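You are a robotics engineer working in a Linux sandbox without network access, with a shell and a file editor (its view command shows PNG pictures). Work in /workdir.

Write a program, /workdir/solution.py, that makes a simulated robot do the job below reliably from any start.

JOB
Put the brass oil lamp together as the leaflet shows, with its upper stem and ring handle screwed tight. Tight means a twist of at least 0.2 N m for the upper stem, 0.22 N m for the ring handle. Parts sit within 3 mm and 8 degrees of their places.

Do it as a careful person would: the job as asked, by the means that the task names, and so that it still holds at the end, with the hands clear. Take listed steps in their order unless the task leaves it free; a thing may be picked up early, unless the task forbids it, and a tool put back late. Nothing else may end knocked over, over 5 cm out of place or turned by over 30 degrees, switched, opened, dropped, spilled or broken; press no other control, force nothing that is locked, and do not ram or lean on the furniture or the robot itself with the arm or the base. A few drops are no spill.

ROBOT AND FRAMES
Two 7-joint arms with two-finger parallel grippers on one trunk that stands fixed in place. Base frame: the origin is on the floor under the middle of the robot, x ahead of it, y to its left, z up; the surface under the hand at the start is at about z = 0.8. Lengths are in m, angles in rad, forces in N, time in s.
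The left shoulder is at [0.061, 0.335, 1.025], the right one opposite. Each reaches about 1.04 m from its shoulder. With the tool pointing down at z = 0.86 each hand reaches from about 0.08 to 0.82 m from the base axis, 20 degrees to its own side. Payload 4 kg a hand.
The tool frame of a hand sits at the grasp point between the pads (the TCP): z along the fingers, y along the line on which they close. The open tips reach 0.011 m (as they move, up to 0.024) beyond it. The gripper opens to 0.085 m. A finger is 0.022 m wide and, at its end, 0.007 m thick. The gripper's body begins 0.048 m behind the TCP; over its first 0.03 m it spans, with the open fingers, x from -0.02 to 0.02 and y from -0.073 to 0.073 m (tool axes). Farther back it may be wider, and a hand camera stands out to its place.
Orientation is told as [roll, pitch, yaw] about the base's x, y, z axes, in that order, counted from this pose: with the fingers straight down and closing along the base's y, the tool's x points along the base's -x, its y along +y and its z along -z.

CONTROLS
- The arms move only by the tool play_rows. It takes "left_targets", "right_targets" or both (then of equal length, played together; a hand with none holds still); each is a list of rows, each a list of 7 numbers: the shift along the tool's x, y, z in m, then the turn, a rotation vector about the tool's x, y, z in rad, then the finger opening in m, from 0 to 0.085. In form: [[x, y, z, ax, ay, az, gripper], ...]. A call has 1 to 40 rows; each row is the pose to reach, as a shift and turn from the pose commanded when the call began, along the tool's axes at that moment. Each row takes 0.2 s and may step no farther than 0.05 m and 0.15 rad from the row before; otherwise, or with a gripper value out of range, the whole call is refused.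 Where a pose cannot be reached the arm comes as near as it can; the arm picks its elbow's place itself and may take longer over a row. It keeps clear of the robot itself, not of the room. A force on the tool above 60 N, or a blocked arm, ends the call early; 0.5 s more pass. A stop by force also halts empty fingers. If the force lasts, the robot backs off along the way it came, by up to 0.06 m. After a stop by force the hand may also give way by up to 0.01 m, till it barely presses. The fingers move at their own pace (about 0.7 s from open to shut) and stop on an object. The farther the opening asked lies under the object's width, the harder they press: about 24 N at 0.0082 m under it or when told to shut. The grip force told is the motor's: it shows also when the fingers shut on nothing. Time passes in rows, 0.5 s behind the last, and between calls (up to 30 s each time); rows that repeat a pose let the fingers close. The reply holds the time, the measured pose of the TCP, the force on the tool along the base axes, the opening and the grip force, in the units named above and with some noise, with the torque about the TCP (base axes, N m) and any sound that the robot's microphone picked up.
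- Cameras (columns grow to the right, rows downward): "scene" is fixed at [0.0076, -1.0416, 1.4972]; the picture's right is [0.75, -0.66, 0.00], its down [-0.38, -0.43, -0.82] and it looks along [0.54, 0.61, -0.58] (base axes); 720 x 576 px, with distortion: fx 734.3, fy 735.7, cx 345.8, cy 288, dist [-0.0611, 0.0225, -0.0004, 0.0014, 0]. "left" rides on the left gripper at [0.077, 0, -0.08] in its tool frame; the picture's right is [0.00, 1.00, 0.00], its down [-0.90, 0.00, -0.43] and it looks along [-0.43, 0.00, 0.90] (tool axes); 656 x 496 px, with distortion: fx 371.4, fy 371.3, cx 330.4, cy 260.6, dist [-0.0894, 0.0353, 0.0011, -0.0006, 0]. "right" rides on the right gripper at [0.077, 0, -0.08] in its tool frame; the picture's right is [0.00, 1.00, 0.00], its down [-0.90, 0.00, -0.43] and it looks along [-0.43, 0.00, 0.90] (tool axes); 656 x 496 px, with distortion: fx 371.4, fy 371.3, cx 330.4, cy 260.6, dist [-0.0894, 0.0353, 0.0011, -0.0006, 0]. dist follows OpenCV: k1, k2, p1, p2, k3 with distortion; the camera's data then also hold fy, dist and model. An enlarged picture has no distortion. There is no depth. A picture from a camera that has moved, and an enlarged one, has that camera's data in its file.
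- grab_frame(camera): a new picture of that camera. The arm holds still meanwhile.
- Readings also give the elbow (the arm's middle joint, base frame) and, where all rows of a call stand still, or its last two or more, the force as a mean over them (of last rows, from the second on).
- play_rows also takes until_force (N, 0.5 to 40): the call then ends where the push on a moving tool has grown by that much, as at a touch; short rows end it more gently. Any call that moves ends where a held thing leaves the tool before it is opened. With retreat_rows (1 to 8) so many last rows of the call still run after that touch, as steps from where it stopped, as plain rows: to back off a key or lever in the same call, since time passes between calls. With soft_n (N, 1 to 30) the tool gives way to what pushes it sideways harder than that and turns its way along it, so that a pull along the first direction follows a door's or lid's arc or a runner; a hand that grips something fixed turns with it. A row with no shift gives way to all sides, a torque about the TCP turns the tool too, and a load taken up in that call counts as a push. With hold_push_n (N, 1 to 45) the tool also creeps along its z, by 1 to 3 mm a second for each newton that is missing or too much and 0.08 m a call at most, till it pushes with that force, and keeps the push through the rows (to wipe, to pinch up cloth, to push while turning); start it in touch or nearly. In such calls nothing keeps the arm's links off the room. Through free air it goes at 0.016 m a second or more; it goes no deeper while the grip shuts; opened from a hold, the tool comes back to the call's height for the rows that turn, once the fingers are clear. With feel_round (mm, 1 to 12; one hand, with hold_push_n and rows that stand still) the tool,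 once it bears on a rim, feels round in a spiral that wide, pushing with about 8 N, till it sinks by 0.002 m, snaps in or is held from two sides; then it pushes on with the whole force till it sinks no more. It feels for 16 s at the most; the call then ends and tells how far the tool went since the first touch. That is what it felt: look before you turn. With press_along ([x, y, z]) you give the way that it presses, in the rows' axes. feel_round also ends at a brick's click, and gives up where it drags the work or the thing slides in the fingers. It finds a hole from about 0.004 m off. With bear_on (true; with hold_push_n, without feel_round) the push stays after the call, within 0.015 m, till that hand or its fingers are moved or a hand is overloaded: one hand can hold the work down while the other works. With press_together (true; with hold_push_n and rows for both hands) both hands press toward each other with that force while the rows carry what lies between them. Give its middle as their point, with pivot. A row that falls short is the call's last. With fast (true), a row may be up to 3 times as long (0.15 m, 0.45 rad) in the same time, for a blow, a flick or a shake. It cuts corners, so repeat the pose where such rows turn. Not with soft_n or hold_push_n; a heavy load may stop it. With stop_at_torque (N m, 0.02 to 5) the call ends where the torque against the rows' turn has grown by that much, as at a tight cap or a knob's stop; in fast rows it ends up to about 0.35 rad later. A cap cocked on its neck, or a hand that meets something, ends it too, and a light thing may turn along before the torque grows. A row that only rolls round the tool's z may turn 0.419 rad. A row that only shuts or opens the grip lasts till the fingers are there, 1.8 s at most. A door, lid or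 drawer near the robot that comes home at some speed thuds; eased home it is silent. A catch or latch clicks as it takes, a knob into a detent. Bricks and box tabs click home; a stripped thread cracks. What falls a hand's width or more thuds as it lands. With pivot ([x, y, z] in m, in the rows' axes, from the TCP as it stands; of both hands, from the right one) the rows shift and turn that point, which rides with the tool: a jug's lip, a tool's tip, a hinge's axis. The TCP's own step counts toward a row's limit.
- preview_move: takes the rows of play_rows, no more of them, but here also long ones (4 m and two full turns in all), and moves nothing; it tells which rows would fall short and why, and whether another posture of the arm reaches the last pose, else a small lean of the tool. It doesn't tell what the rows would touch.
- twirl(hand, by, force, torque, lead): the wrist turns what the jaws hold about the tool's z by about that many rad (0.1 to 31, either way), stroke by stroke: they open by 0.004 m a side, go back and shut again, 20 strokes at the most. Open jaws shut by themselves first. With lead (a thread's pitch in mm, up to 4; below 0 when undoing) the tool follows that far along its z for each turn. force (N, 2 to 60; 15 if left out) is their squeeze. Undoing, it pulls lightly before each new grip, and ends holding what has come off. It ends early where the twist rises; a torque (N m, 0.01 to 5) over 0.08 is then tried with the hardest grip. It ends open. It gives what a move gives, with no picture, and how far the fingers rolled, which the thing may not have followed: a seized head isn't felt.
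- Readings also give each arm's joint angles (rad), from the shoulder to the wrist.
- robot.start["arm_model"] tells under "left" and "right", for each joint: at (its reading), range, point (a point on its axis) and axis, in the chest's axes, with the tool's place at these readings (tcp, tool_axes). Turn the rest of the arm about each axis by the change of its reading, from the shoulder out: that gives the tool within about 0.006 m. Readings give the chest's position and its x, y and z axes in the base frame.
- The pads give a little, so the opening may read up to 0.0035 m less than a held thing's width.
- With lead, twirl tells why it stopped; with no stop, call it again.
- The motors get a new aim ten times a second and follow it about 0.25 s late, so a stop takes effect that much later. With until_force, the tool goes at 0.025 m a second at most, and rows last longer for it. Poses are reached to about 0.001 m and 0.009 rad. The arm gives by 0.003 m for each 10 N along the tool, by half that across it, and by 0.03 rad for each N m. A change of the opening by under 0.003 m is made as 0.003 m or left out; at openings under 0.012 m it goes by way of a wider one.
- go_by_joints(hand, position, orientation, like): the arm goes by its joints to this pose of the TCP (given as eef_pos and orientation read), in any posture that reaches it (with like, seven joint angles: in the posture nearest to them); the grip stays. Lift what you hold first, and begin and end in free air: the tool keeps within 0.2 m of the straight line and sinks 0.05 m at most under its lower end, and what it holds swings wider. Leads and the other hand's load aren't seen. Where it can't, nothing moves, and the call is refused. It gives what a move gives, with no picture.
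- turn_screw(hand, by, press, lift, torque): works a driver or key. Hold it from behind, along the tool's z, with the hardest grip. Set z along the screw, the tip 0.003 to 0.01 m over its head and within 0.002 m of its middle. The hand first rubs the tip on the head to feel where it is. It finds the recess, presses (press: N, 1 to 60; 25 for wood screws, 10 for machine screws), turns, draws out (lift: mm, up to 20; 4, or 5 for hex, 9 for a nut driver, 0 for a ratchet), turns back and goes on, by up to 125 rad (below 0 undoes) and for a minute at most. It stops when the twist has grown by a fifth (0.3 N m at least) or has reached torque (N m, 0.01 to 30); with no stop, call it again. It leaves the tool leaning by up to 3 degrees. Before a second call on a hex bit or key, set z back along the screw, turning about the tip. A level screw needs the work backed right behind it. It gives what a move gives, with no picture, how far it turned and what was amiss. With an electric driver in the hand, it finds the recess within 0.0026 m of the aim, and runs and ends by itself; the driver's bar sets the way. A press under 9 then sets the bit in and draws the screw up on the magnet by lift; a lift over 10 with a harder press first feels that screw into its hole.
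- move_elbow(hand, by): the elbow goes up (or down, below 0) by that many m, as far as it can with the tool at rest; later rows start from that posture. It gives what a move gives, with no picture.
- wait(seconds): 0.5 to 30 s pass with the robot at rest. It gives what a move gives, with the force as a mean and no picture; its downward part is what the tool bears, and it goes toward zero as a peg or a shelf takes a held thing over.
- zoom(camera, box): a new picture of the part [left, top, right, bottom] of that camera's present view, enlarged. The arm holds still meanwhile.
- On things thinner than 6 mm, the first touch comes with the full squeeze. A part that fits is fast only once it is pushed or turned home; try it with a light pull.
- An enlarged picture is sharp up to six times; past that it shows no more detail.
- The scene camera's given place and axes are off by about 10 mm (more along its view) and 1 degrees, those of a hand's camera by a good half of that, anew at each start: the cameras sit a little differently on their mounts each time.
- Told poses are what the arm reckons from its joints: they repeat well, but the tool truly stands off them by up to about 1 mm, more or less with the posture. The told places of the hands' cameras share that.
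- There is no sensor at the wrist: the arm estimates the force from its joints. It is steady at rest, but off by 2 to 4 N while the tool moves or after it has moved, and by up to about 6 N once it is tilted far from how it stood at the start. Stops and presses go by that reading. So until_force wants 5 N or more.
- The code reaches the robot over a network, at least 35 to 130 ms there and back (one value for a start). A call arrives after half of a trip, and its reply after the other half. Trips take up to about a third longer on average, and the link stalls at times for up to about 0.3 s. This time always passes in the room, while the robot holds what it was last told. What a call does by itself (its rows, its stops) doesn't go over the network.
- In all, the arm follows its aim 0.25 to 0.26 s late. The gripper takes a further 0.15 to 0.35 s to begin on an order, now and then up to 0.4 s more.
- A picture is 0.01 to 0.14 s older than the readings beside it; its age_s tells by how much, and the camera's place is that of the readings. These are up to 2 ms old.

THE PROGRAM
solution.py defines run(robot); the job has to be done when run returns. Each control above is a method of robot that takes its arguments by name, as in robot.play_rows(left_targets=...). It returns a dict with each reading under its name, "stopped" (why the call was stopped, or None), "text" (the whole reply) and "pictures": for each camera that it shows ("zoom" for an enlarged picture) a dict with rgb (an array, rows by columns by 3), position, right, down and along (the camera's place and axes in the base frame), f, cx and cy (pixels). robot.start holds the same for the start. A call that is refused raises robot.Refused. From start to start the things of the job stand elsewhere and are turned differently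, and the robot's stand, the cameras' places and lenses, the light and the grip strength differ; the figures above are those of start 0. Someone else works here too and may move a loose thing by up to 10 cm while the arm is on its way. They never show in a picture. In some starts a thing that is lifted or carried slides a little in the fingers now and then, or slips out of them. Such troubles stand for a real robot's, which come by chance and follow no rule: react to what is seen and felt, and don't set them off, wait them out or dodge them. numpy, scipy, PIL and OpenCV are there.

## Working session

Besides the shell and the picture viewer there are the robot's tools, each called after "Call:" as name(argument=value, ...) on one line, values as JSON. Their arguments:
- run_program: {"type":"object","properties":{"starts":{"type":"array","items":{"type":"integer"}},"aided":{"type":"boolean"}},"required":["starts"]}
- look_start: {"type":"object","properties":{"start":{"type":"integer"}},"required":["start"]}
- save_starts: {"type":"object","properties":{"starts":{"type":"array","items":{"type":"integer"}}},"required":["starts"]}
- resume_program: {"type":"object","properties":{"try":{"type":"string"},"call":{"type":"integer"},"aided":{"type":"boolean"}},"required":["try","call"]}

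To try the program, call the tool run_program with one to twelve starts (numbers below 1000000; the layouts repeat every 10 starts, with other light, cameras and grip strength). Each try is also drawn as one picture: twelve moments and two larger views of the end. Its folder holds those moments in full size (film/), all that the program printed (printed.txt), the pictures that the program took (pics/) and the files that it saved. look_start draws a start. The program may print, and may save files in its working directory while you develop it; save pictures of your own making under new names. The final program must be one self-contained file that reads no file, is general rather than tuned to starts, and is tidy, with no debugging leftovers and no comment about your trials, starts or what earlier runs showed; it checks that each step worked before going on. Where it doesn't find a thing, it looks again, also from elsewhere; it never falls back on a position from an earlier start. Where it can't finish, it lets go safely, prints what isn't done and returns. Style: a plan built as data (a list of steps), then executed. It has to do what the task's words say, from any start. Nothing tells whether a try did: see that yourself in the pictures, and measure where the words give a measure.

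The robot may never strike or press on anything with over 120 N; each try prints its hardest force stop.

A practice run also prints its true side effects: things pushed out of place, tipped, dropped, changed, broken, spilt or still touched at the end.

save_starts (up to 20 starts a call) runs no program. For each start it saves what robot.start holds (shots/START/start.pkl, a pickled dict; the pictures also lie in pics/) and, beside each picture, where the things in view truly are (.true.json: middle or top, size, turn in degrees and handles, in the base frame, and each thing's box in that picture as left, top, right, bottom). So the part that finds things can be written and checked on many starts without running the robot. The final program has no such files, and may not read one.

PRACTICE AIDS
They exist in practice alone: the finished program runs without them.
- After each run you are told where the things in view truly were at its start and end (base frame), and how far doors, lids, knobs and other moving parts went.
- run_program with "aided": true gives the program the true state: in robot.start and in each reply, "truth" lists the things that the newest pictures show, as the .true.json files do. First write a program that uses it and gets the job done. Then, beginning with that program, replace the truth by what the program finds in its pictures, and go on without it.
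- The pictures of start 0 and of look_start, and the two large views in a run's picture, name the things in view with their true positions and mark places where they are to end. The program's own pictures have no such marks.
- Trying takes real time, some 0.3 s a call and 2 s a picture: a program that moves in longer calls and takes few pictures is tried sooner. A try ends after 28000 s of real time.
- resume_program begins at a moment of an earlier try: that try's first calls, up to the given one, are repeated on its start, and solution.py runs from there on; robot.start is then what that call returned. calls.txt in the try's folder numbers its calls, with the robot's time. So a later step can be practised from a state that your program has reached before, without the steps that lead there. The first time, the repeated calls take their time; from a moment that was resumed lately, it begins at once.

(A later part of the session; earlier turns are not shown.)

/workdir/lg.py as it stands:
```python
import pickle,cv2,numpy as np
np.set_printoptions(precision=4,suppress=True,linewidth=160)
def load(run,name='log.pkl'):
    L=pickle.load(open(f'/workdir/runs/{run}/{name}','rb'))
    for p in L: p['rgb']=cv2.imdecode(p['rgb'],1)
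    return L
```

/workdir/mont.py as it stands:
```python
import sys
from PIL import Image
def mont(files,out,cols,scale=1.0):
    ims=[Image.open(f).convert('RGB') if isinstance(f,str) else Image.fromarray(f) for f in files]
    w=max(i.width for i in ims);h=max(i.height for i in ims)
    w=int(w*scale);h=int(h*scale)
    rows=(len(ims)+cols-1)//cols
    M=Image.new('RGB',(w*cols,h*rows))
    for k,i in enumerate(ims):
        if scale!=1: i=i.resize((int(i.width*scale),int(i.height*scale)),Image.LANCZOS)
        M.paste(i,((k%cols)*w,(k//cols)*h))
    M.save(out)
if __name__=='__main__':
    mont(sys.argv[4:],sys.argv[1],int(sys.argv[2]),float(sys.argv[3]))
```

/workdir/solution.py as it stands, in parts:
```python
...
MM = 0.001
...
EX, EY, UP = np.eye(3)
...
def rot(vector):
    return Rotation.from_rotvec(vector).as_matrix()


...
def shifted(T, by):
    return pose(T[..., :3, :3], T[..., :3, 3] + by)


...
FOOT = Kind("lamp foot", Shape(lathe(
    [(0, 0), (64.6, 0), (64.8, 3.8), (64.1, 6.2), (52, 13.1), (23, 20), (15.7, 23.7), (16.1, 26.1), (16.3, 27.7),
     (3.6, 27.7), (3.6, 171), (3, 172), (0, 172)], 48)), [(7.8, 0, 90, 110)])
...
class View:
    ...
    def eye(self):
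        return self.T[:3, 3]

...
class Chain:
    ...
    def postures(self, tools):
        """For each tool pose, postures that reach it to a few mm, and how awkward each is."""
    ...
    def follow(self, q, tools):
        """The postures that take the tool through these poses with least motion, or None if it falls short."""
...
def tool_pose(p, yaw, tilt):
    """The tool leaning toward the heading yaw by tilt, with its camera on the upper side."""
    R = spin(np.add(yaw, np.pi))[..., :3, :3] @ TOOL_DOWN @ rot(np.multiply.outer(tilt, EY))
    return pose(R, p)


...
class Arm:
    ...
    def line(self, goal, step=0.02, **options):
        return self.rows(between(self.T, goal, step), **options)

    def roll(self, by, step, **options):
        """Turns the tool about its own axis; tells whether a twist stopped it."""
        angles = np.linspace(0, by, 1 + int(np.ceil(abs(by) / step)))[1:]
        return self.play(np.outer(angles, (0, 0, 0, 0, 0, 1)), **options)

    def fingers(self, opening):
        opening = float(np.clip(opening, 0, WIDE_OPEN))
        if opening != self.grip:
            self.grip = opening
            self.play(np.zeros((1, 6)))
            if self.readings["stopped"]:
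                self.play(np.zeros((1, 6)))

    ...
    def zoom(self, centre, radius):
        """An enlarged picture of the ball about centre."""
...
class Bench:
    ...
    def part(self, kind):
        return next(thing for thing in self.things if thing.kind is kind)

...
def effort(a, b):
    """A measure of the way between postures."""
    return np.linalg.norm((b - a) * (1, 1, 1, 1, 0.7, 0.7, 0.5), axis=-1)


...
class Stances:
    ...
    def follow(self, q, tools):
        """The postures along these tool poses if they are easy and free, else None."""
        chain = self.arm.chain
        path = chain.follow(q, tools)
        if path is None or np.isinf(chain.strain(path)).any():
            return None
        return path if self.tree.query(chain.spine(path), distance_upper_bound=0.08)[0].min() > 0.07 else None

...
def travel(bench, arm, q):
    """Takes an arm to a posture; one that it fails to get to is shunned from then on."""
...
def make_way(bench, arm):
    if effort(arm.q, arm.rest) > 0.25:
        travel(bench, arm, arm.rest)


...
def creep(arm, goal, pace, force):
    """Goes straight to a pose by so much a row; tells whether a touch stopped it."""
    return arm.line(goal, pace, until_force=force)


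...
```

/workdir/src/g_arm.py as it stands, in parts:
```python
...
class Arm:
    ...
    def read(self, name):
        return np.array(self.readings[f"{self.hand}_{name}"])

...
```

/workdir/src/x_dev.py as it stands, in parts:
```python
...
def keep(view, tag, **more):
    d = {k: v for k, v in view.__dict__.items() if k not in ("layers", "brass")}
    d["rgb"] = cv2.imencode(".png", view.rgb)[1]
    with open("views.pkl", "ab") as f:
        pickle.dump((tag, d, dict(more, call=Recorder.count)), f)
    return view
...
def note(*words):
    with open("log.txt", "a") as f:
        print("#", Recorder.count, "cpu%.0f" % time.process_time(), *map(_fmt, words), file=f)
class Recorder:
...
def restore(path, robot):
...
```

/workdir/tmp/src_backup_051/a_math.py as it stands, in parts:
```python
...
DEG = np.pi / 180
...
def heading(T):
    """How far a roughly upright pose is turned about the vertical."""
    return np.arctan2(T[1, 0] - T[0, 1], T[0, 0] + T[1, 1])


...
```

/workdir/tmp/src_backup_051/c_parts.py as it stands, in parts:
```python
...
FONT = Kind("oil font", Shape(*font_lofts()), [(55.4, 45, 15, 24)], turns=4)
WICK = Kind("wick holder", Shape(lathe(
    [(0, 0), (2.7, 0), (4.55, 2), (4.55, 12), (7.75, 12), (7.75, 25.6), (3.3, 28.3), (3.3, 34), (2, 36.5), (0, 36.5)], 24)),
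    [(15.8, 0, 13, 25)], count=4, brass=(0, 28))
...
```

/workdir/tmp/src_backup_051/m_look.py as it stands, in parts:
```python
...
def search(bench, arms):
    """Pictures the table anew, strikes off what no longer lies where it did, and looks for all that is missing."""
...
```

```bash
cd /workdir; cat src/h_bench.py src/m_look.py; cat build.sh
```

```text
# ---------------------------------------------------------------- what stands on the table, and ways round it

MAT_THICKNESS = 14 * MM
SHADE_BLOCK = Shape(prism(oblong(8, 13.5), 0, 13))
FIELD_ORIGIN, FIELD_SIZE = np.array([0.36, -0.64]), np.array([0.70, 1.28])


class Bench:
    """The table with its mats, the lamp's parts and everything else that is in the way."""

    def __init__(self):
        self.table, self.edge = 0.8, (0.0, 0.0)
        self.mats, self.blocks, self.things, self.unseated = [], [], [], []
        self.clutter, self.spot, self.done, self.tried = np.empty((0, 3)), None, {}, []

    def part(self, kind):
        return next(thing for thing in self.things if thing.kind is kind)

    @property
    def loose(self):
        return [thing for thing in self.things if thing not in self.done.values()]

    @property
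    def missing(self):
        """The sorts of part whose place is not known, once for each piece."""
        return [kind for kind in KINDS for _ in range(kind.count - sum(thing.kind is kind for thing in self.things))]

    def add(self, thing):
        """Notes a part, and the block that holds it if it is a standing shade."""
        self.things.append(thing)
        T = pose(spin(heading(thing.T))[:3, :3], (*thing.T[:2, 3], self.table + MAT_THICKNESS))
        known = any(np.linalg.norm((block - T)[:2, 3]) < 0.01 for _, block in self.blocks)
        if thing.kind is SHADE and thing.T[2, 2] > 0.95 and not known:
            self.blocks.append((SHADE_BLOCK, T))

    def move(self, part, T):
        """Notes where a part stands; those that it bears go with it."""
        for thing in self.things:
            if thing.host is part:
                self.move(thing, T @ inv(part.T) @ thing.T)
        part.T = T

    def slide_lamp(self, by):
        foot = self.part(FOOT)
        self.move(foot, shifted(foot.T, by * (1, 1, 0)))

    def with_clutter(self, clutter):
        bench = copy.copy(self)
        bench.clutter = clutter
        return bench

    def trimmed(self, point, trim):
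        """This bench with the clutter, whose outline errs on the large side, set back from a point by trim."""
        return self.with_clutter(self.clutter + trim * unit((self.clutter - point) * (1, 1, 0)))

    def drop_lost(self):
        """Strikes off the parts that have gone astray and the steps done with them; tells whether there were any.

        Those from the lamp may still hang near their seats, so these places are kept in mind till they are found.
        """
        lost = [thing for thing in self.things if thing.lost]
        self.things = [thing for thing in self.things if not thing.lost]
        self.done = {step: thing for step, thing in self.done.items() if thing not in lost}
        self.unseated = [thing for thing in (*self.unseated, *lost) if thing.host and thing.kind in self.missing]
        return bool(lost)

    def ground(self, points, border=3 * MM):
        """The height of the table or mat under these points."""
        unseen = (np.abs(points[..., 1]) > FIELD_SIZE[1] / 2) | (points[..., 0] > FIELD_ORIGIN[0] + FIELD_SIZE[0] - 0.05)
        height = self.table + np.where(points[..., 0] > np.polyval(self.edge, points[..., 1]) - 0.02, 0.33 * unseen, -0.15)
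        for shape, T in self.mats:
            over = (np.abs(apply(inv(T), points)[..., :2]) < shape.high[:2] + border).all(-1)
            height[over] = self.table + MAT_THICKNESS
        return height

    def bodies(self, without=()):
        return self.mats + self.blocks + [thing.body for thing in self.things if thing not in without]

    def cloud(self, without=(), cell=3 * MM):
        bodies = self.bodies(without)[len(self.mats):]
        y = np.arange(-0.6, 0.6, 0.01)
        edges = [np.c_[np.polyval(self.edge, y) - 0.01, y, self.table + 0 * y]]
        edges += [apply(T, shape.edge_at[shape.edge_at[:, 2] > 0.013][::2]) for shape, T in self.mats]
        return np.concatenate([self.clutter, *edges] + [apply(T, shape.cloud(cell)) for shape, T in bodies])

    def above_ground(self, tools, points):
        """For each tool pose, how high the lowest of these points of the tool stands."""
        at = points @ np.swapaxes(tools[:, :3, :3], 1, 2) + tools[:, None, :3, 3]
        return (at[..., 2] - self.ground(at)).min(1)


class Space:
    """The free space round one arm, as the bench stands now."""
    MARGIN = 22 * MM

    def __init__(self, bench, arm):
        self.bench, self.arm = bench, arm
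        unseated = [apply(thing.T, thing.kind.shape.cloud(6 * MM)) for thing in bench.unseated if thing.kind in bench.missing]
        self.points = np.concatenate([bench.cloud([arm.load], 6 * MM), self.of_arm(arm.other, arm.other.q), *unseated])
        self.tree = cKDTree(self.points)
        self.load = apply(arm.hold, arm.load.kind.shape.cloud(8 * MM)) if arm.load else np.empty((0, 3))
        self.gap = max(arm.gap, arm.grip)
        self.headroom = max((kind.height for kind in bench.missing), default=0.0)

    @staticmethod
    def of_arm(arm, q, spare=0.0):
        """Points round an arm and its hand, with room to spare."""
        shell = unit([d for d in itertools.product((-1, 0, 1), repeat=3) if any(d)])
        links = arm.chain.spine(q[None])[0][:, None] + (0.075 + spare) * shell
        hand = apply(arm.chain.forward(q[None])[0][0], hand_corners(WIDE_OPEN))[::3, None] + (0.035 + spare) * shell[::2]
        return thin_out(np.concatenate([links.reshape(-1, 3), hand.reshape(-1, 3)]), 0.015)

    def distance(self, points, most):
        return np.minimum(self.tree.query(points, distance_upper_bound=most)[0], most).min(-1, initial=most)

    def rooms(self, q):
        """How far hand, load and arm stay from the things and from the ground, in rows with a column for each posture."""
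        tools, spine = self.arm.chain.forward(q)[0], self.arm.chain.spine(q)
        load = self.load @ np.swapaxes(tools[:, :3, :3], 1, 2) + tools[:, None, :3, 3]
        return np.array([hand_room(tools, self.gap, self.points), self.distance(load, 0.03),
                         self.bench.above_ground(tools, np.r_[hand_corners(self.gap), self.load]) - self.headroom,
                         self.distance(spine, 0.1) - 0.06, (spine[..., 2] - self.bench.ground(spine)).min(1) - 0.06])

    def room(self, q):
        return self.rooms(q).min(0)

    def raised(self, q):
        """Postures with the tool drawn back or lifted from where it is at q, and drawn in as far as the reach asks."""
        chain = self.arm.chain
        T = chain.forward(q[None])[0][0]
        inward = unit((apply(chain.chest, chain.shoulder) - T[:3, 3]) * (1, 1, 0))
        rises = self.bench.table + np.array([0.12, 0.2, 0.3, 0.4]) - T[2, 3]
        for shift in [-0.06 * T[:3, 2], 0.04 * UP, *np.outer(rises[rises > 0.05], UP)]:
            for back in (0.0, 0.04, 0.09, 0.16):
                path = chain.follow(q, between(T, shifted(T, shift + back * inward), 0.06))
                if path is not None and np.isfinite(chain.strain(path[-1])):
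                    yield path[-1]
                    break

    def scattered(self, start, goal, count=6000):
        """Postures strewn ever wider round the straight way from start to goal, clear of the trunk and over the table."""
        chain, chance = self.arm.chain, np.random.default_rng(len(self.arm.trail))
        q = start + (goal - start) * chance.random((count, 1)) + chance.normal(0, np.linspace(0.3, 0.8, count)[:, None], (count, 7))
        tools, _, joints = chain.forward(q)
        within = (np.abs(tools[:, :3, 3] - (0.6, 0.25 * chain.side, self.bench.table + 0.35)) < (0.28, 0.35, 0.25)).all(1)
        return q[np.isfinite(chain.strain(q)) & within & (joints[:, 5, 0] > 0.25) & (joints[:, 3, 1] * chain.side > 0.2)][:400]

    def route(self, start, goal):
        """Postures from start to goal between which the joints may go evenly, or None."""
        chain = self.arm.chain
        ends = chain.forward(np.array([start, goal]))[0][:, :3, 3]
        rooms = self.rooms(np.array([start, goal]))[:, None]
        at_ends = np.minimum(rooms, np.maximum(rooms.min(0), 8 * MM)) - 3 * MM
        widening = 0.1 + 0.3 * ramp(at_ends, 0, -20 * MM)

        def advance(a, b):
            """The last posture with room round it on the way from a to b; near the ends less room will do."""
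            q = np.linspace(a, b, 3 + int(np.abs(b - a) @ (30, 30, 25, 25, 14, 14, 5)))
            away = np.linalg.norm(chain.forward(q)[0][:, None, :3, 3] - ends, axis=-1)
            needed = np.minimum((at_ends + widening * away).min(2), self.MARGIN)
            for first in range(1, len(q), 12):
                tight = (self.rooms(q[first:first + 12]) < needed[:, first:first + 12]).any(0)
                if tight.any():
                    return q[max(first + tight.argmax() - 2, 0)]
            return b

        def grow(tree, target):
            way = min(tree, key=lambda way: effort(way[-1], target))
            tree.append([*way, advance(way[-1], target)])
            return tree[-1]

        def shortened(way):
            far = next(k for k in range(len(way) - 1, 0, -1) if k == 1 or advance(way[0], way[k]) is way[k])
            return [way[0], *(shortened(way[far:]) if far < len(way) - 1 else way[-1:])]

        if advance(start, goal) is goal:
            return [start, goal]
        trees = [[[end]] + [[end, q] for q in self.raised(end) if advance(end, q) is q] for end in (start, goal)]
        for out, home in sorted(itertools.product(*trees), key=lambda pair: way_length(pair[0] + pair[1][::-1]))[1:]:
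            if advance(out[-1], home[-1]) is home[-1]:
                return out + home[::-1]
        for target in (*self.raised((start + goal) / 2), *self.arm.trail[:-7:-1], *self.scattered(start, goal)):
            for side in (0, 1):
                grown = grow(trees[side], target)
                met = grow(trees[1 - side], grown[-1])
                if met[-1] is grown[-1]:
                    return shortened((grown + met[-2::-1])[::1 - 2 * side])
        return None


def way_length(postures):
    return sum(effort(a, b) + 0.3 for a, b in zip(postures, postures[1:]))


def effort(a, b):
    """A measure of the way between postures."""
    return np.linalg.norm((b - a) * (1, 1, 1, 1, 0.7, 0.7, 0.5), axis=-1)


def go_evenly(arm, goal):
    """Takes the arm towards a posture with all joints moving evenly; tells whether it has kept to that way."""
    start = arm.q
    arm.trail.append(start)
    pieces = int(np.ceil(np.abs(goal - start) @ (1, 1, 1, 1, 0.6, 0.6, 0.2) / 2.5))
    for q in np.linspace(start, goal, pieces + 1)[1:]:
        hop(arm, q)
        if effort(arm.q, q) > 0.4:
            note("strayed", arm.q - q)  # dev
            return False
    return True


def hop(arm, q):
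    """Goes to a posture by rows if they lead there as well, else by the joints."""
    tools = arm.chain.forward(np.linspace(arm.q, q, 3 + int(10 * np.abs(q - arm.q).sum())))[0]
    tools = shifted(tools, arm.T[:3, 3] - tools[0, :3, 3])
    by_rows = arm.chain.follow(arm.q, tools[1::3]) if np.abs(q - arm.q).max() < 0.9 else None
    if by_rows is None or np.abs(by_rows[-1] - q).max() > 0.2:
        with contextlib.suppress(Refusal):
            return arm.swing_to(q)
    arm.rows(spaced(tools))


def spaced(tools, step=0.03, turn=0.11):
    """Poses along a path, as far apart as a row may go."""
    D = inv(tools[:-1]) @ tools[1:]
    length = np.maximum(np.linalg.norm(D[:, :3, 3], axis=1) / step, np.linalg.norm(rotvec(D[:, :3, :3]), axis=1) / turn)
    total = np.r_[0, np.cumsum(length + 1e-6)]
    at = np.linspace(0, total[-1], int(total[-1]) + 2)[1:]
    return pose(Slerp(total, Rotation.from_matrix(tools[:, :3, :3]))(at).as_matrix(),
                np.stack([np.interp(at, total, tools[:, k, 3]) for k in range(3)], 1))


# ---------------------------------------------------------------- the survey, and close looks at single parts

SURVEY = ((0.52, 0.42, 0, 35), (0.69, 0.40, -25, 30), (0.70, 0.22, 0, 30), (0.61, 0.03, -25, 27),
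          (0.50, 0.02, 45, 35), (0.55, 0.20, 80, 15), (0.45, 0.20, 0, 55), (0.56, 0.30, -70, 20))
SURVEY_HEIGHT, PARKED = 0.33, (0.40, 0.45, 0.36)


def survey_poses(bench, arm):
    side = SIDE[arm.hand]
    return [tool_pose((x, y * side, bench.table + SURVEY_HEIGHT), yaw * side * DEG, tilt * DEG) for x, y, yaw, tilt in SURVEY]


def survey(bench, arms):
    """Pictures the table in pairs from many sides, sets the cameras by that and maps what stands there."""
    for arm in arms.values():
        parked = tool_pose(np.multiply(PARKED, (1, SIDE[arm.hand], 1)) + bench.table * UP, 0, 25 * DEG)
        arm.line(shifted(arm.T, (parked - arm.T)[:3, 3] * (0, 0, 1)), 0.04)
        arm.rest = posture_for(arm, parked)
    firsts, seconds = [], []
    for arm in arms.values():
        make_way(bench, arm.other)
        for tool in survey_poses(bench, arm):
            q = posture_for(arm, tool)
            if q is not None:
                go_evenly(arm, q)
                firsts.append(arm.frame())
                arm.line(arm.T @ pose(p=0.04 * SIDE[arm.hand] * EY), 0.04)
                seconds.append(arm.frame())
                keep(firsts[-1], "survey"), keep(seconds[-1], "survey")  # dev
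    bench.table = calibrate(arms, firsts, bench.table)
    for arm in arms.values():
        balance(arm, firsts, bench.table)
    clouds = [stereo_points(a, arms[b.hand].correct(b)) for a, b in zip(firsts, seconds)]
    bench.mats, bench.edge = find_mats(firsts, bench.table), find_edge(clouds, bench.table)
    relief = find_relief(firsts, clouds, bench.table)
    bench.clutter = clutter_points(bench, relief)
    take_stock(bench, arms, firsts, 4)
    bench.clutter = clutter_points(bench, relief)


def search(bench, arms):
    """Pictures the table anew, strikes off what no longer lies where it did, and looks for all that is missing."""
    wide = []
    for arm in sorted(arms.values(), key=lambda arm: -effort(arm.q, arm.rest)):
        get_ready(bench, arm)
        for tool in survey_poses(bench, arm):
            postures = (posture_for(arm, shifted(tool, rise * UP)) for rise in (0.0, 0.05))
            if look_from(bench, arm, (q for q in postures if q is not None and Space(bench, arm).room(q[None])[0] > Space.MARGIN)):
                wide.append(arm.frame())
                keep(wide[-1], "wide")  # dev
    for thing in bench.loose:
        thing.lost = thing not in [arm.load for arm in arms.values()] and brassiness(thing, wide) < 0.45
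        note("brassiness", thing.kind.name, brassiness(thing, wide))  # dev
    bench.drop_lost()
    take_stock(bench, arms, wide, 4, [site_of(thing) for thing in bench.unseated])


def site_of(thing):
    return Site(thing.middle, max(0.05, thing.kind.shape.radius + 0.012), [thing.kind])


def find_again(bench, arms, thing):
    """Looks afresh at a thing that may have rolled or toppled."""
    bench.things.remove(thing)
    take_stock(bench, arms, [], 2, [site_of(thing)])


def brassiness(thing, views):
    """How much like brass these views show the place of a thing."""
    points = apply(thing.T, thing.kind.shape.cloud(3 * MM))
    samples = [view.brass[tuple(uv[view.inside(uv)].astype(int).T[::-1])] for view in views for uv in [view.project(points)[0]]]
    brass, shown = np.concatenate(samples).sum(0) + 255.0
    return brass / shown


def get_ready(bench, arm):
    """Clears the way and the sight for an arm that is to look about."""
    make_way(bench, arm.other)
    if not arm.load:
        arm.fingers(WIDE_OPEN)


def take_stock(bench, arms, wide, rounds, hints=()):
    """Has close looks where wide pictures hint at missing parts, and notes those that are there."""
    seen = []
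    for _ in range(rounds):
        sites = [next((old for old in seen if np.linalg.norm(old.centre - site.centre) < 8 * MM and site.kinds[0] in old.kinds), site)
                 for site in find_sites(bench, wide, bench.missing)]
        sites = [site for site in (*hints, *sites) if site not in seen or (site.verdict[2] > 0.3 and len(site.views) < 6)]
        sites = sites[:len(bench.missing) + 1]
        note("sites", len(sites), [k.name for k in bench.missing])  # dev
        examine(bench, arms, sites)
        seen = accept(bench, sites + [site for site in seen if site not in sites])
        if not bench.missing or not sites:
            break


def shows(bench, arm, point, radius):
    """Whether a hand's camera has the ball about a point in its picture, clear of the fingers and of tall things."""
    camera = arm.T @ CAMERA
    x = apply(inv(camera), point)
    fingers = apply(inv(CAMERA), finger_shape(round(arm.gap / MM)).cloud(4 * MM))
    tall = bench.clutter[np.linalg.norm(bench.clutter - point, axis=1) > 2 * radius + 0.03]
    in_the_way = cKDTree(np.linspace(point, camera[:3, 3], 40)).query(tall, distance_upper_bound=0.02)[0] < 0.6 * radius
    return ((np.abs(x[:2]) + radius < x[2] * np.array([0.85, 0.62])).all() and in_the_way.sum() < 6
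            and angle_between(fingers, x).min() * x[2] > radius)


def examine(bench, arms, sites):
    """Takes close pictures of each site from sides that are new to it."""
    def novelty(site, towards):
        return np.min([angle_between(towards, view.eye - site.centre) for view in site.views] + [towards[..., 0] + 9], 0)

    middle = np.mean([T[1, 3] for _, T in bench.mats] or [0.0])
    wanted = {site: max(3, len(site.views) + 2) for site in sites}
    for arm in sorted(arms.values(), key=lambda arm: -effort(arm.q, arm.rest)):
        own = [site for site in sites if (site.centre[1] > middle) == (arm.hand == "left")]
        while own := [site for site in own if len(site.views) < wanted[site]]:
            seed = min(own, key=lambda site: (len(site.views), np.linalg.norm(site.centre - np.mean([s.centre for s in own], 0))))
            had = len(seed.views)
            get_ready(bench, arm)
            look_from(bench, arm, vantages(
                bench, arm, seed.centre, 0.04, (0.33, 0.38, 0.28) if len(own) > 2 else (0.26, 0.32, 0.38),
                lambda towards: 2 * np.abs(towards[:, 2] - 0.72) + 4 * ramp(novelty(seed, towards), 65 * DEG, 15 * DEG)))
            for site in own:
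                towards = unit((arm.T @ CAMERA)[:3, 3] - site.centre)
                if shows(bench, arm, site.centre, min(0.5 * site.radius, 0.04)) and novelty(site, towards) > 22 * DEG:
                    site.views.append(arm.zoom(site.centre, site.radius))
                    keep(site.views[-1], "site", centre=site.centre, radius=site.radius, kinds=[k.name for k in site.kinds])  # dev
            own = [site for site in own if site is not seed or len(site.views) > had]


def zoom_on(arm, points, border=8 * MM):
    """An enlarged picture that holds these points."""
    centre = (points.min(0) + points.max(0)) / 2
    return arm.zoom(centre, 1.1 * np.linalg.norm(points - centre, axis=1).max() + border)


def grounded(bench, kind, R, middle):
    """The pose in which a part so turned rests on the table or mat with its middle over a point."""
    T = pose(R, middle - R @ kind.shape.middle)
    low = apply(T, kind.shape.vertices)
    return shifted(T, UP * (bench.ground(low, 0.0) - low[:, 2]).max())
#!/bin/bash
# usage: build.sh            the final program
#        build.sh dev        the same with logging
#        build.sh exp.py     with logging and another run()
#        build.sh RUN CALL   with logging, going on from the saved state of that call
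cd /workdir
if [ -z "$1" ]; then cat src/[a-w]_*.py | grep -v '# dev$' > solution.py
elif [ "$1" = dev ]; then cat src/[a-w]_*.py src/x_dev.py > solution.py
elif [ -n "$2" ]; then f=$(ls /workdir/runs/$1/state_$(printf %04d $2)_*.pkl | tail -1); cat src/[a-w]_*.py src/x_dev.py > solution.py
  printf 'def run(robot):\n    robot = Recorder(robot)\n    bench, arms = restore("%s", robot)\n    %s\n    carry_out(bench, arms)\n' $f "${3:-pass}" >> solution.py
else cat src/[a-w]_*.py src/x_dev.py "$@" > solution.py; fi
python3 -m py_compile solution.py && wc -l solution.py
```

```bash
cd /workdir
cat > tmp/y0.py <<'E'
def begin(robot, call):
    robot = Recorder(robot)
    start = os.getcwd().split("_")[-1]
    bench, arms = restore(sorted(glob.glob("/workdir/runs/0[345]?_%s/state_%04d_s*" % (start, call)))[0], robot)
    return robot, bench, arms
def above(bench, arms, height):
    """the arm that best comes straight down on the lamp; it goes there with shut fingers"""
    best = None
    for arm in arms.values():
        tools = tool_pose(bench.part(FOOT).T[:3, 3] + height * UP, np.arange(12) * np.pi / 6, 0)
        q, c = arm.chain.postures(tools)
        c = c + 0.1 * effort(q, arm.q)
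        k = np.unravel_index(c.argmin(), c.shape)
        if not best or c[k] < best[0]: best = (c[k], arm, arm.chain.follow(q[k], tools[k[0]][None])[-1], tools[k[0]])
    _, arm, q, T = best
    make_way(bench, arm.other)
    travel(bench, arm, q)
    arm.line(T)
    return arm
LAST = {}
def watch(bench, eye, tag, radius=0.085):
    v = keep(eye.zoom(bench.part(FOOT).T[:3, 3] + 0.125 * UP, radius), "watch")
    T = [t for t in eye.readings["truth"] if t["name"].split()[-1] in ("foot", "baluster", "pan", "bead", "font", "lid", "stem", "holder") and np.hypot(*(np.array(t["centre"][:2]) - bench.part(FOOT).T[:2, 3])) < 0.1]
    s = " ".join("%s %.0f%s z%.0f" % (t["name"].split()[-1][:3], t["yaw"], "/%d" % t["tilt"] if t["tilt"] else "", t["centre"][2] * 1000) for t in T)
    if s != LAST.get(0): note("TRUE", tag, s)
    LAST[0] = s
    return sum(t["name"] == "wick holder" and abs(t["centre"][2] - 0.946) < 0.006 for t in T)
E
cat > tmp/y2.py <<'E'
def run(robot):
    robot, bench, arms = begin(robot, 403)
    arm = above(bench, arms, 0.215)
    arm.fingers(0)
    n = watch(bench, arm.other, "before")
    print([t for t in arm.readings["truth"] if t["name"] in ("wick holder", "oil font")])
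    creep(arm, shifted(arm.T, -0.03 * UP), 1 * MM, 5)
    for j in range(40):
        if watch(bench, arm.other, "press%d" % j) < n: return
    arm.line(shifted(arm.T, 0.01 * UP))
    arm.fingers(0.03)
    arm.line(shifted(arm.T, -0.012 * UP))
    for k in range(3):
        arm.fingers(0.0)
        for j in range(10):
            if watch(bench, arm.other, "grip%d.%d" % (k, j)) < n: return
        arm.fingers(0.03)
        arm.roll(0.8, 0.3)
E
cat src/[a-w]_*.py src/x_dev.py tmp/y0.py tmp/y2.py > solution.py; python3 -m py_compile solution.py
```

```text
(no output)
```

Call:
resume_program(try="051_start95", call=403, aided=true)

```text
start 95: the program ran to its end; ended at 721 s after 90 calls; force stops 0; side effects: none; picture: runs/054_start95/film.png
truly, at the start (base frame, m): lamp foot middle [0.645, 0.08, 0.886], turned -89.0 degrees; baluster middle [0.497, 0.307, 0.833], turned -112.0 degrees; drip pan middle [0.675, 0.39, 0.822], turned -90.0 degrees; brass bead middle [0.493, 0.247, 0.823], turned 118.0 degrees; oil font middle [0.66, 0.26, 0.834], turned -45.0 degrees; wick holder middle [0.52, 0.42, 0.822], turned -90.0 degrees; wick holder middle [0.52, 0.37, 0.822], turned -90.0 degrees; wick holder middle [0.503, 0.46, 0.818], turned -167.0 degrees; wick holder middle [0.57, 0.37, 0.822], turned -90.0 degrees; font lid middle [0.652, -0.049, 0.824], turned -100.0 degrees; shade bar middle [0.6, -0.169, 0.822], turned 81.0 degrees; fluted collar middle [0.562, -0.04, 0.82], turned -2.0 degrees; lamp shade middle [0.7, -0.07, 0.85], turned 0.0 degrees; lamp shade middle [0.7, -0.145, 0.85], turned 0.0 degrees; upper stem middle [0.501, -0.211, 0.826], turned -66.0 degrees; ring handle middle [0.545, -0.21, 0.842], turned -90.0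 degrees
truly, at the end (base frame, m): lamp foot middle [0.564, 0.094, 0.886], turned -104.0 degrees; baluster middle [0.564, 0.095, 0.847], turned -126.0 degrees; drip pan middle [0.564, 0.095, 0.874], turned 108.0 degrees; brass bead middle [0.564, 0.094, 0.891], turned 129.0 degrees; oil font middle [0.564, 0.095, 0.92], turned -51.0 degrees; wick holder middle [0.527, 0.14, 0.946], turned -89.0 degrees; wick holder middle [0.6, 0.05, 0.946], turned 172.0 degrees; wick holder middle [0.606, 0.167, 0.808], turned -52.0 degrees; wick holder middle [0.514, 0.019, 0.808], turned -30.0 degrees; font lid middle [0.564, 0.094, 0.95], turned -98.0 degrees; shade bar middle [0.6, -0.169, 0.822], turned 81.0 degrees; fluted collar middle [0.562, -0.04, 0.82], turned -2.0 degrees; lamp shade middle [0.7, -0.07, 0.85], turned 0.0 degrees; lamp shade middle [0.7, -0.145, 0.85], turned 0.0 degrees; upper stem middle [0.501, -0.211, 0.826], turned -66.0 degrees; ring handle middle [0.545, -0.21, 0.842], turned -90.0 degrees
[{'name': 'oil font', 'centre': [0.564, 0.095, 0.92], 'size': [0.134, 0.134, 0.04], 'yaw': -51.0, 'tilt': 0, 'foot_top_z': [0.9, 0.94]}, {'name': 'wick holder', 'centre': [0.527, 0.14, 0.946], 'size': [0.016, 0.016, 0.036], 'yaw': -89.0, 'tilt': 0, 'foot_top_z': [0.928, 0.964]}, {'name': 'wick holder', 'centre': [0.6, 0.05, 0.946], 'size': [0.016, 0.016, 0.036], 'yaw': 172.0, 'tilt': 0, 'foot_top_z': [0.928, 0.964]}, {'name': 'wick holder', 'centre': [0.61, 0.162, 0.808], 'size': [0.016, 0.016, 0.036], 'yaw': -52.0, 'tilt': 90, 'foot_top_z': [0.797, 0.819]}, {'name': 'wick holder', 'centre': [0.514, 0.019, 0.808], 'size': [0.016, 0.016, 0.036], 'yaw': -30.0, 'tilt': 90, 'foot_top_z': [0.798, 0.818]}]
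```

```bash
cd /workdir; r=$(ls runs | tail -1); grep -v zoom runs/$r/log.txt | cut -c1-220; cut -c1-1500 runs/$r/printed.txt
```

```text
404 t683 go_by_joints r {'position': [0.509, -0.06, 1.051]} -> [ 509.6  -60.4 1051.1] F [ 0.6 -0.1 -0.3] M [ 0.2  -0.17  0.29] gap 37.7/0 
405 t686 go_by_joints r {'position': [0.472, -0.118, 1.153]} -> [ 472.1 -118.1 1152.7] F [-1.2 -0.5 -0.8] M [ 0.29 -0.36  0.23] gap 37.7/0 
406 t689 go_by_joints l {'position': [0.512, 0.23, 1.077]} -> [ 511.9  229.3 1077.2] F [-1.1 -0.4  0.5] M [ 0.17 -0.21  0.03] gap 33.6/0 
407 t692 go_by_joints l {'position': [0.563, 0.093, 1.016]} -> [ 562.8   92.9 1015.7] F [-2.4  0.4 -0.1] M [-0.04 -0.41 -0.2 ] gap 33.6/0 
408 t693 play_rows l n1 [-0.29 -0.37 -0.23  0.11  0.   -0.23 33.8 ]  -> [ 562.8   93.3 1015.9] F [-2.2  0.4  0.2] M [-0.04 -0.38 -0.2 ] gap 33.6/0 
409 t694 play_rows l n1 [0. 0. 0. 0. 0. 0. 0.]  -> [ 563.5   93.9 1015.5] F [-2.4 -0.1  1.2] M [-0.01 -0.46 -0.15] gap 0.0/16 
# 410 cpu1 TRUE before foo -104 z886 bal -126 z847 pan 108 z874 bea 129 z891 fon -51 z920 hol -89 z946 hol 172 z946 hol -52/90 z808 hol -30/90 z808 lid -98 z950
411 t700 play_rows l n31 [-0.06 -0.06 30.    0.    0.    0.    0.  ] {'until_force': 5} -> [562.8  93.7 996. ] F [-1.8  1.4  2.1] M [-0.01 -0.37  0.15] gap 0.0/16 stopped in row 25 (left hand): TOUCH
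452 t704 play_rows l n1 [  0.     0.02 -10.     0.     0.     0.     0.  ]  -> [ 563.    93.7 1006.3] F [-1.2  1.  -1. ] M [-0.13 -0.16 -0.23] gap 0.0/16 
453 t706 play_rows l n1 [ 0.  0.  0.  0.  0.  0. 30.]  -> [ 563.1   93.8 1006.4] F [-1.3  1.2 -1.2] M [-0.18 -0.18 -0.25] gap 29.9/0 
454 t706 play_rows l n1 [-0.02 -0.02 12.    0.    0.    0.   30.  ]  -> [562.7  94.  993.9] F [-2.1  0.9  3.7] M [-0.03 -0.36 -0.07] gap 29.9/0 
455 t708 play_rows l n1 [0. 0. 0. 0. 0. 0. 0.]  -> [562.7  94.2 994. ] F [-2.4  0.8  3.5] M [ 0.03 -0.44 -0.09] gap 7.2/20 
466 t710 play_rows l n1 [ 0.  0.  0.  0.  0.  0. 30.]  -> [562.7  94.2 994. ] F [-2.4  0.8  3.2] M [-0.01 -0.41 -0.09] gap 29.9/0 
467 t711 play_rows l n3 [ 0.    0.    0.    0.    0.   45.84 30.  ]  -> [563.3  94.6 994.6] F [-0.7  0.6  1.6] M [-0.19 -0.3  -0.02] gap 29.9/0 
468 t712 play_rows l n1 [0. 0. 0. 0. 0. 0. 0.]  -> [563.1  94.3 996.2] F [-2.3  0.4  3.3] M [-0.09 -0.36  0.07] gap 0.0/9 
479 t715 play_rows l n1 [ 0.  0.  0.  0.  0.  0. 30.]  -> [563.   94.2 994.2] F [-1.5  1.1  1. ] M [-0.21 -0.3   0.02] gap 29.9/0 
480 t716 play_rows l n3 [ 0.    0.    0.    0.    0.   45.84 30.  ]  -> [563.7  94.1 993.4] F [-3.   0.2  2. ] M [-0.05 -0.53 -0.09] gap 29.9/0 
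481 t718 play_rows l n1 [0. 0. 0. 0. 0. 0. 0.]  -> [563.5  93.9 993.7] F [-0.5  0.4  0.6] M [ 0.01 -0.31 -0.05] gap 7.2/20 
492 t720 play_rows l n1 [ 0.  0.  0.  0.  0.  0. 30.]  -> [563.4  93.9 993.7] F [-1.5  0.4  0.7] M [ 0.03 -0.31 -0.07] gap 29.9/0 
493 t721 play_rows l n3 [ 0.    0.    0.    0.    0.   45.84 30.  ]  -> [562.5  94.2 994. ] F [-2.4 -1.2  2.5] M [ 0.16 -0.38 -0.15] gap 29.9/0 
[{'name': 'oil font', 'centre': [0.564, 0.095, 0.92], 'size': [0.134, 0.134, 0.04], 'yaw': -51.0, 'tilt': 0, 'foot_top_z': [0.9, 0.94]}, {'name': 'wick holder', 'centre': [0.527, 0.14, 0.946], 'size': [0.016, 0.016, 0.036], 'yaw': -89.0, 'tilt': 0, 'foot_top_z': [0.928, 0.964]}, {'name': 'wick holder', 'centre': [0.6, 0.05, 0.946], 'size': [0.016, 0.016, 0.036], 'yaw': 172.0, 'tilt': 0, 'foot_top_z': [0.928, 0.964]}, {'name': 'wick holder', 'centre': [0.61, 0.162, 0.808], 'size': [0.016, 0.016, 0.036], 'yaw': -52.0, 'tilt': 90, 'foot_top_z': [0.797, 0.819]}, {'name': 'wick holder', 'centre': [0.514, 0.019, 0.808], 'size': [0.016, 0.016, 0.036], 'yaw': -30.0, 'tilt': 90, 'foot_top_z': [0.798, 0.818]}]
```

View /workdir/runs/054_start95/film.png

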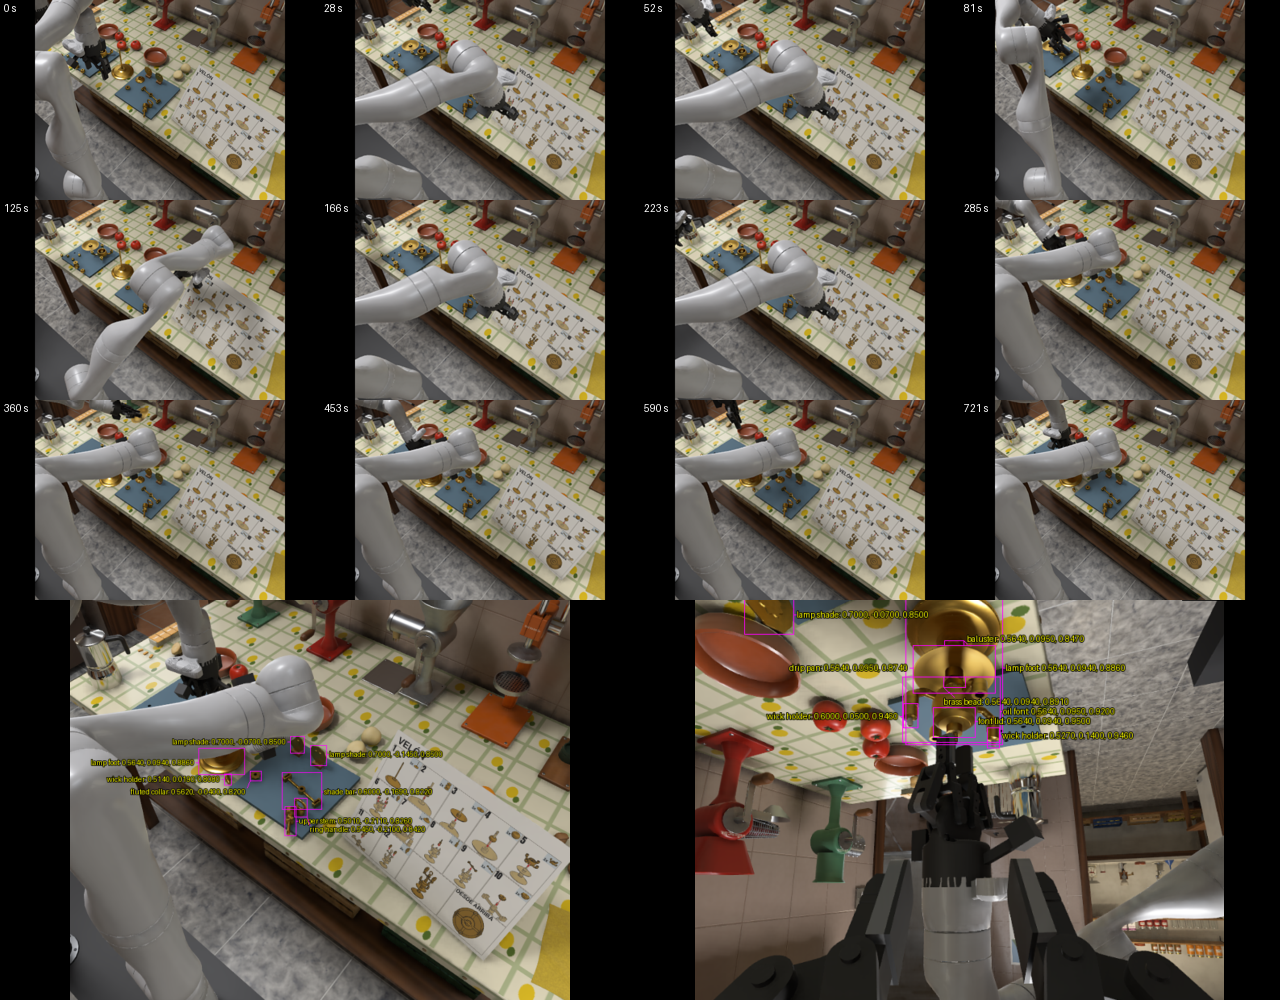

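```bash
cd /workdir; ls runs/054_start95 runs/054_start95/film; head -3 runs/054_start95/calls.txt | cut -c1-200; sed -n '330,378p' runs/054_start95/calls.txt | cut -c1-120 | head -8;  sed -n '330,378p' runs/051_start95/calls.txt | cut -c1-120 | head -8
```

```text
runs/054_start95:
calls.txt
film
film.png
log.txt
pics
printed.txt
solution.py
views.pkl

runs/054_start95/film:
00_0s.png
01_28s.png
02_52s.png
03_81s.png
04_125s.png
05_166s.png
06_223s.png
07_285s.png
08_360s.png
09_453s.png
10_590s.png
11_721s.png
1 1.3 s play_rows
2 2.1 s play_rows
3 6.1 s go_by_joints
330 547.2 s play_rows
331 548.0 s play_rows
332 548.1 s zoom
333 549.0 s play_rows
334 551.5 s play_rows
335 552.9 s play_rows
336 554.5 s play_rows
337 558.2 s play_rows
330 546.7 s play_rows
331 547.5 s play_rows
332 547.6 s zoom
333 548.5 s play_rows
334 551.0 s play_rows
335 552.4 s play_rows
336 554.0 s play_rows
337 557.7 s play_rows
```

```bash
cd /workdir; cat > tmp/s61.py <<'E'
from dev import *
import re,glob
for run in ('048_start68','050_start87','051_start93','051_start95','051_start99','036_start51','036_start53','048_start67'):
    fs=sorted(glob.glob('runs/%s/state_*'%run))
    L=open('runs/%s/log.txt'%run).read().split('\n')
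    sb=next(i for i,l in enumerate(L) if 'SETBACK' in l and 'upper stem' in l and 'wick holder' in l)
    call=int(L[sb].split()[1])
    f=[x for x in fs if int(x.split('_')[-2])==call][0]
    b,arms=restore(f,None)
    c=b.part(FOOT).T[:2,3]
    print(run,call,'lamp',c.round(3),'font yaw %.0f'%(heading(b.part(FONT).T)/DEG))
    print('   wicks',[('%.0f'%(np.arctan2(*(t.T[:2,3]-c)[::-1])/DEG),'LOST' if t.lost else 'ok') for s,t in b.done.items() if s.kind is WICK])
    for i in range(sb):
        if 'braced' in L[i]:
            p=np.array(re.search(r'-> \[(.*?)\]',L[i-1]).group(1).split(),float)/1000
            print('   brace at %.0f'%(np.arctan2(*(p[:2]-c)[::-1])/DEG))
    print('   ',[l.split(' ',3)[3][:70] for l in L[:sb] if 'shoved' in l])
    print('   ',[l.split(' ',3)[3][-22:] for l in L[:sb] if 'check oil font' in l][-6:])
E
python3 -m tmp.s61
```

```text
048_start68 513 lamp [0.606 0.12 ] font yaw 161
   wicks [('162', 'LOST'), ('-20', 'LOST'), ('-110', 'ok'), ('71', 'ok')]
    []
    ['8] [-0.   -0.   -0.24]', '1.14] [-0.  -0.   0.1]', '1] [-0.    0.   -0.16]', '3] [-0.    0.   -1.88]', '1 -0.33] [-0. -0. -0.]', '6] [ 0.   -0.   -0.04]']
050_start87 549 lamp [ 0.593 -0.039] font yaw 134
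   wicks [('134', 'ok'), ('-45', 'LOST'), ('-136', 'LOST'), ('45', 'LOST')]
   brace at 127
    []
    ['0.  ] [-0.   0.   0.2]', '9] [-0.   -0.   -0.13]', '7] [ 0.   -0.    0.61]', '4  0.25] [-0.  0.  0.]', '6] [ 0.   -0.   -0.26]', '1] [ 0.   -0.   -0.06]']
051_start93 501 lamp [ 0.558 -0.039] font yaw 150
   wicks [('149', 'ok'), ('-29', 'ok'), ('-120', 'LOST'), ('60', 'LOST')]
   brace at 67
    []
    ['5] [-0.    0.    0.23]', '1] [ 0.   -0.    0.05]', '7] [ 0.    0.   -0.02]', '2] [ 0.    0.   -0.11]', '3] [ 0.   -0.    0.17]', '5] [-0.   -0.   -0.18]']
051_start95 535 lamp [0.563 0.094] font yaw 151
   wicks [('151', 'ok'), ('-29', 'ok'), ('-120', 'LOST'), ('62', 'LOST')]
   brace at -114
    []
    ['8] [-0.   -0.   -0.15]', '8] [ 0.   -0.   -0.25]', '0.05] [-0.   0.   0.3]', '1] [-0.    0.    0.62]', '4  0.29] [0.  0.  0.5]', '2] [-0.   -0.   -0.32]']
051_start99 581 lamp [0.557 0.07 ] font yaw -161
   wicks [('-160', 'LOST'), ('19', 'ok'), ('-71', 'LOST'), ('110', 'ok')]
    ['shoved oil font [-0.12 -0.02  0.72] 4.86']
    ['3] [ 0.   -0.    0.03]', '4] [ 0.    0.   -0.21]', '7] [-0.   -0.    0.16]', '8] [ 0.   -0.    0.25]', '6] [ 0.   -0.   -0.27]', '8] [ 0.    0.   -0.11]']
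036_start51 581 lamp [ 0.582 -0.035] font yaw 113
   wicks [('113', 'ok'), ('-157', 'LOST'), ('-67', 'ok'), ('23', 'ok')]
    ['shoved oil font [ 0.12 -0.07  0.24] -35.94']
    ['3] [ 0.   -0.    0.45]', ' ] [ 0.   -0.   -0.07]', '0.36] [0.   0.   0.04]', '3  0.23] [-0. -0.  0.]', '1] [-0.   -0.   -0.04]', '8] [-0.   -0.   -0.43]']
036_start53 641 lamp [ 0.524 -0.039] font yaw 128
   wicks [('128', 'LOST'), ('-141', 'LOST'), ('-52', 'ok'), ('38', 'ok')]
    ['shoved oil font [-0.01 -0.04 -0.04] -20.55']
    ['3] [-0.    0.   -0.41]', '7] [-0.   -0.    0.11]', '2] [-0.    0.    0.02]', '9] [-0.   -0.   -0.07]', '0.04] [-0.   0.  -0.2]', '1] [ 0.   -0.   -0.07]']
048_start67 813 lamp [ 0.591 -0.041] font yaw 130
   wicks [('130', 'LOST'), ('-50', 'LOST'), ('-140', 'ok'), ('40', 'LOST')]
    ['shoved oil font [ 0.06 -0.11  0.52] -4.30']
    ['1] [ 0.    0.   -0.17]', '3] [-0.   -0.    0.08]', '9] [ 0.   -0.    0.17]', '1] [ 0.   -0.   -0.09]', '0.23] [0.   0.   0.18]', ' ] [ 0.   -0.   -0.18]']
```

```bash
cd /workdir; ls runs/036_start51/ | grep state | tr '\n' ' '; echo; grep -E "SETBACK|slide|CHECK" runs/036_start51/log.txt | head -40 | cut -c1-120; ls tmp/x*.py | tr '\n' ' '
```

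```text
state_0163_survey.pkl state_0181_s0.pkl state_0208_s1.pkl state_0232_s2.pkl state_0255_s3.pkl state_0278_s4.pkl state_0302_s5.pkl state_0327_s6.pkl state_0352_s7.pkl state_0377_s8.pkl state_0384_trouble.pkl state_0465_s9.pkl state_0489_s10.pkl state_0581_trouble.pkl state_0679_trouble.pkl state_0782_trouble.pkl state_0883_trouble.pkl state_0992_trouble.pkl state_1086_trouble.pkl state_1180_trouble.pkl state_1279_trouble.pkl 
# 163 cpu41 CHECKPOINT survey
# 181 cpu43 CHECKPOINT s0
# 203 cpu49 slide False [-0.68  0.76  1.16]
# 208 cpu49 CHECKPOINT s1
# 227 cpu52 slide False [-0.09  0.24  2.13]
# 232 cpu53 CHECKPOINT s2
# 250 cpu59 slide False [ 0.3  -0.25  1.54]
# 255 cpu59 CHECKPOINT s3
# 273 cpu63 slide False [-0.68  0.2   1.18]
# 278 cpu63 CHECKPOINT s4
# 297 cpu73 slide False [0.35 0.23 1.78]
# 302 cpu73 CHECKPOINT s5
# 322 cpu81 slide False [0.22 0.42 2.09]
# 327 cpu81 CHECKPOINT s6
# 347 cpu88 slide False [0.27 0.12 2.5 ]
# 352 cpu88 CHECKPOINT s7
# 372 cpu91 slide False [0.42 0.29 2.08]
# 377 cpu91 CHECKPOINT s8
# 384 cpu93 SETBACK mount the font lid the font lid is not where it was
# 384 cpu93 CHECKPOINT trouble
# 460 cpu98 slide False [-0.3   0.16  1.77]
# 465 cpu98 CHECKPOINT s9
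# 489 cpu101 CHECKPOINT s10
# 581 cpu105 SETBACK screw the upper stem not in its seat: wick holder
# 581 cpu105 CHECKPOINT trouble
# 679 cpu124 SETBACK mount the wick holder the wick holder is not to be seen
# 679 cpu124 CHECKPOINT trouble
# 782 cpu143 SETBACK mount the wick holder the wick holder is not to be seen
# 782 cpu143 CHECKPOINT trouble
# 883 cpu160 SETBACK mount the wick holder the wick holder is not to be seen
# 883 cpu160 CHECKPOINT trouble
# 992 cpu171 SETBACK mount the wick holder the wick holder is not to be seen
# 992 cpu171 CHECKPOINT trouble
# 1086 cpu181 SETBACK mount the wick holder the wick holder is not to be seen
# 1086 cpu181 CHECKPOINT trouble
# 1180 cpu191 SETBACK mount the wick holder the wick holder is not to be seen
# 1180 cpu191 CHECKPOINT trouble
# 1279 cpu200 SETBACK mount the wick holder the wick holder is not to be seen
# 1279 cpu200 CHECKPOINT trouble
tmp/x1.py tmp/x10.py tmp/x11.py tmp/x12.py tmp/x2.py tmp/x3.py tmp/x4.py tmp/x5.py tmp/x6.py tmp/x7.py tmp/x8.py tmp/x9.py tmp/xlib.py 
```

```bash
cd /workdir; cat > tmp/y3.py <<'E'
def run(robot):
    robot, bench, arms = begin(robot, 278)
    arm = above(bench, arms, 0.215)
    arm.fingers(0)
    n = watch(bench, arm.other, "before")
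    creep(arm, shifted(arm.T, -0.03 * UP), 1 * MM, 5)
    for j in range(20):
        arm.call("wait", seconds=3)
        watch(bench, arm.other, "press%d" % j)
    arm.line(shifted(arm.T, 0.01 * UP))
    arm.fingers(0.03)
    arm.line(shifted(arm.T, -0.022 * UP))
    arm.fingers(0.0)
    T = arm.T
    for k in range(8):
        arm.line(shifted(T, 2 * MM * rot(k * 2.4 * UP) @ EX), 1 * MM)
        for j in range(2):
            arm.call("wait", seconds=3)
            watch(bench, arm.other, "push%d.%d" % (k, j))
E
cat src/[a-w]_*.py src/x_dev.py tmp/y0.py tmp/y3.py > solution.py; python3 -m py_compile solution.py
```

```text
(no output)
```

Call:
resume_program(try="036_start51", call=278, aided=true)

```text
start 51: the program ran to its end; ended at 627 s after 92 calls; force stops 0; side effects: velon base is still touched; picture: runs/055_start51/film.png
truly, at the start (base frame, m): lamp foot middle [0.7, -0.01, 0.886], turned -90.0 degrees; baluster middle [0.585, 0.2, 0.833], turned -90.0 degrees; drip pan middle [0.68, 0.355, 0.821], turned -96.0 degrees; brass bead middle [0.562, 0.123, 0.823], turned -165.0 degrees; oil font middle [0.71, 0.16, 0.834], turned -45.0 degrees; wick holder middle [0.57, 0.32, 0.822], turned -90.0 degrees; wick holder middle [0.57, 0.27, 0.822], turned -90.0 degrees; wick holder middle [0.556, 0.382, 0.808], turned 177.0 degrees; wick holder middle [0.62, 0.27, 0.822], turned -90.0 degrees; font lid middle [0.605, -0.134, 0.824], turned 150.0 degrees; shade bar middle [0.666, -0.206, 0.822], turned -93.0 degrees; fluted collar middle [0.659, -0.337, 0.82], turned -157.0 degrees; lamp shade middle [0.752, -0.181, 0.85], turned -3.0 degrees; lamp shade middle [0.748, -0.256, 0.85], turned -3.0 degrees; upper stem middle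 [0.567, -0.24, 0.826], turned 90.0 degrees; ring handle middle [0.711, -0.264, 0.822], turned -39.0 degrees
truly, at the end (base frame, m): lamp foot middle [0.583, -0.035, 0.886], turned -76.0 degrees; baluster middle [0.584, -0.035, 0.847], turned -110.0 degrees; drip pan middle [0.583, -0.035, 0.874], turned 141.0 degrees; brass bead middle [0.583, -0.034, 0.891], turned -147.0 degrees; oil font middle [0.583, -0.035, 0.92], turned -30.0 degrees; wick holder middle [0.57, 0.32, 0.822], turned -90.0 degrees; wick holder middle [0.57, 0.27, 0.822], turned -90.0 degrees; wick holder middle [0.556, 0.382, 0.808], turned 177.0 degrees; wick holder middle [0.62, 0.27, 0.822], turned -90.0 degrees; font lid middle [0.605, -0.134, 0.824], turned 150.0 degrees; shade bar middle [0.666, -0.206, 0.822], turned -93.0 degrees; fluted collar middle [0.659, -0.337, 0.82], turned -157.0 degrees; lamp shade middle [0.752, -0.181, 0.85], turned -3.0 degrees; lamp shade middle [0.748, -0.256, 0.85], turned -3.0 degrees; upper stem middle [0.567, -0.24, 0.826], turned 90.0 degrees; ring handle middle [0.711, -0.264, 0.822], turned -39.0 degrees
```

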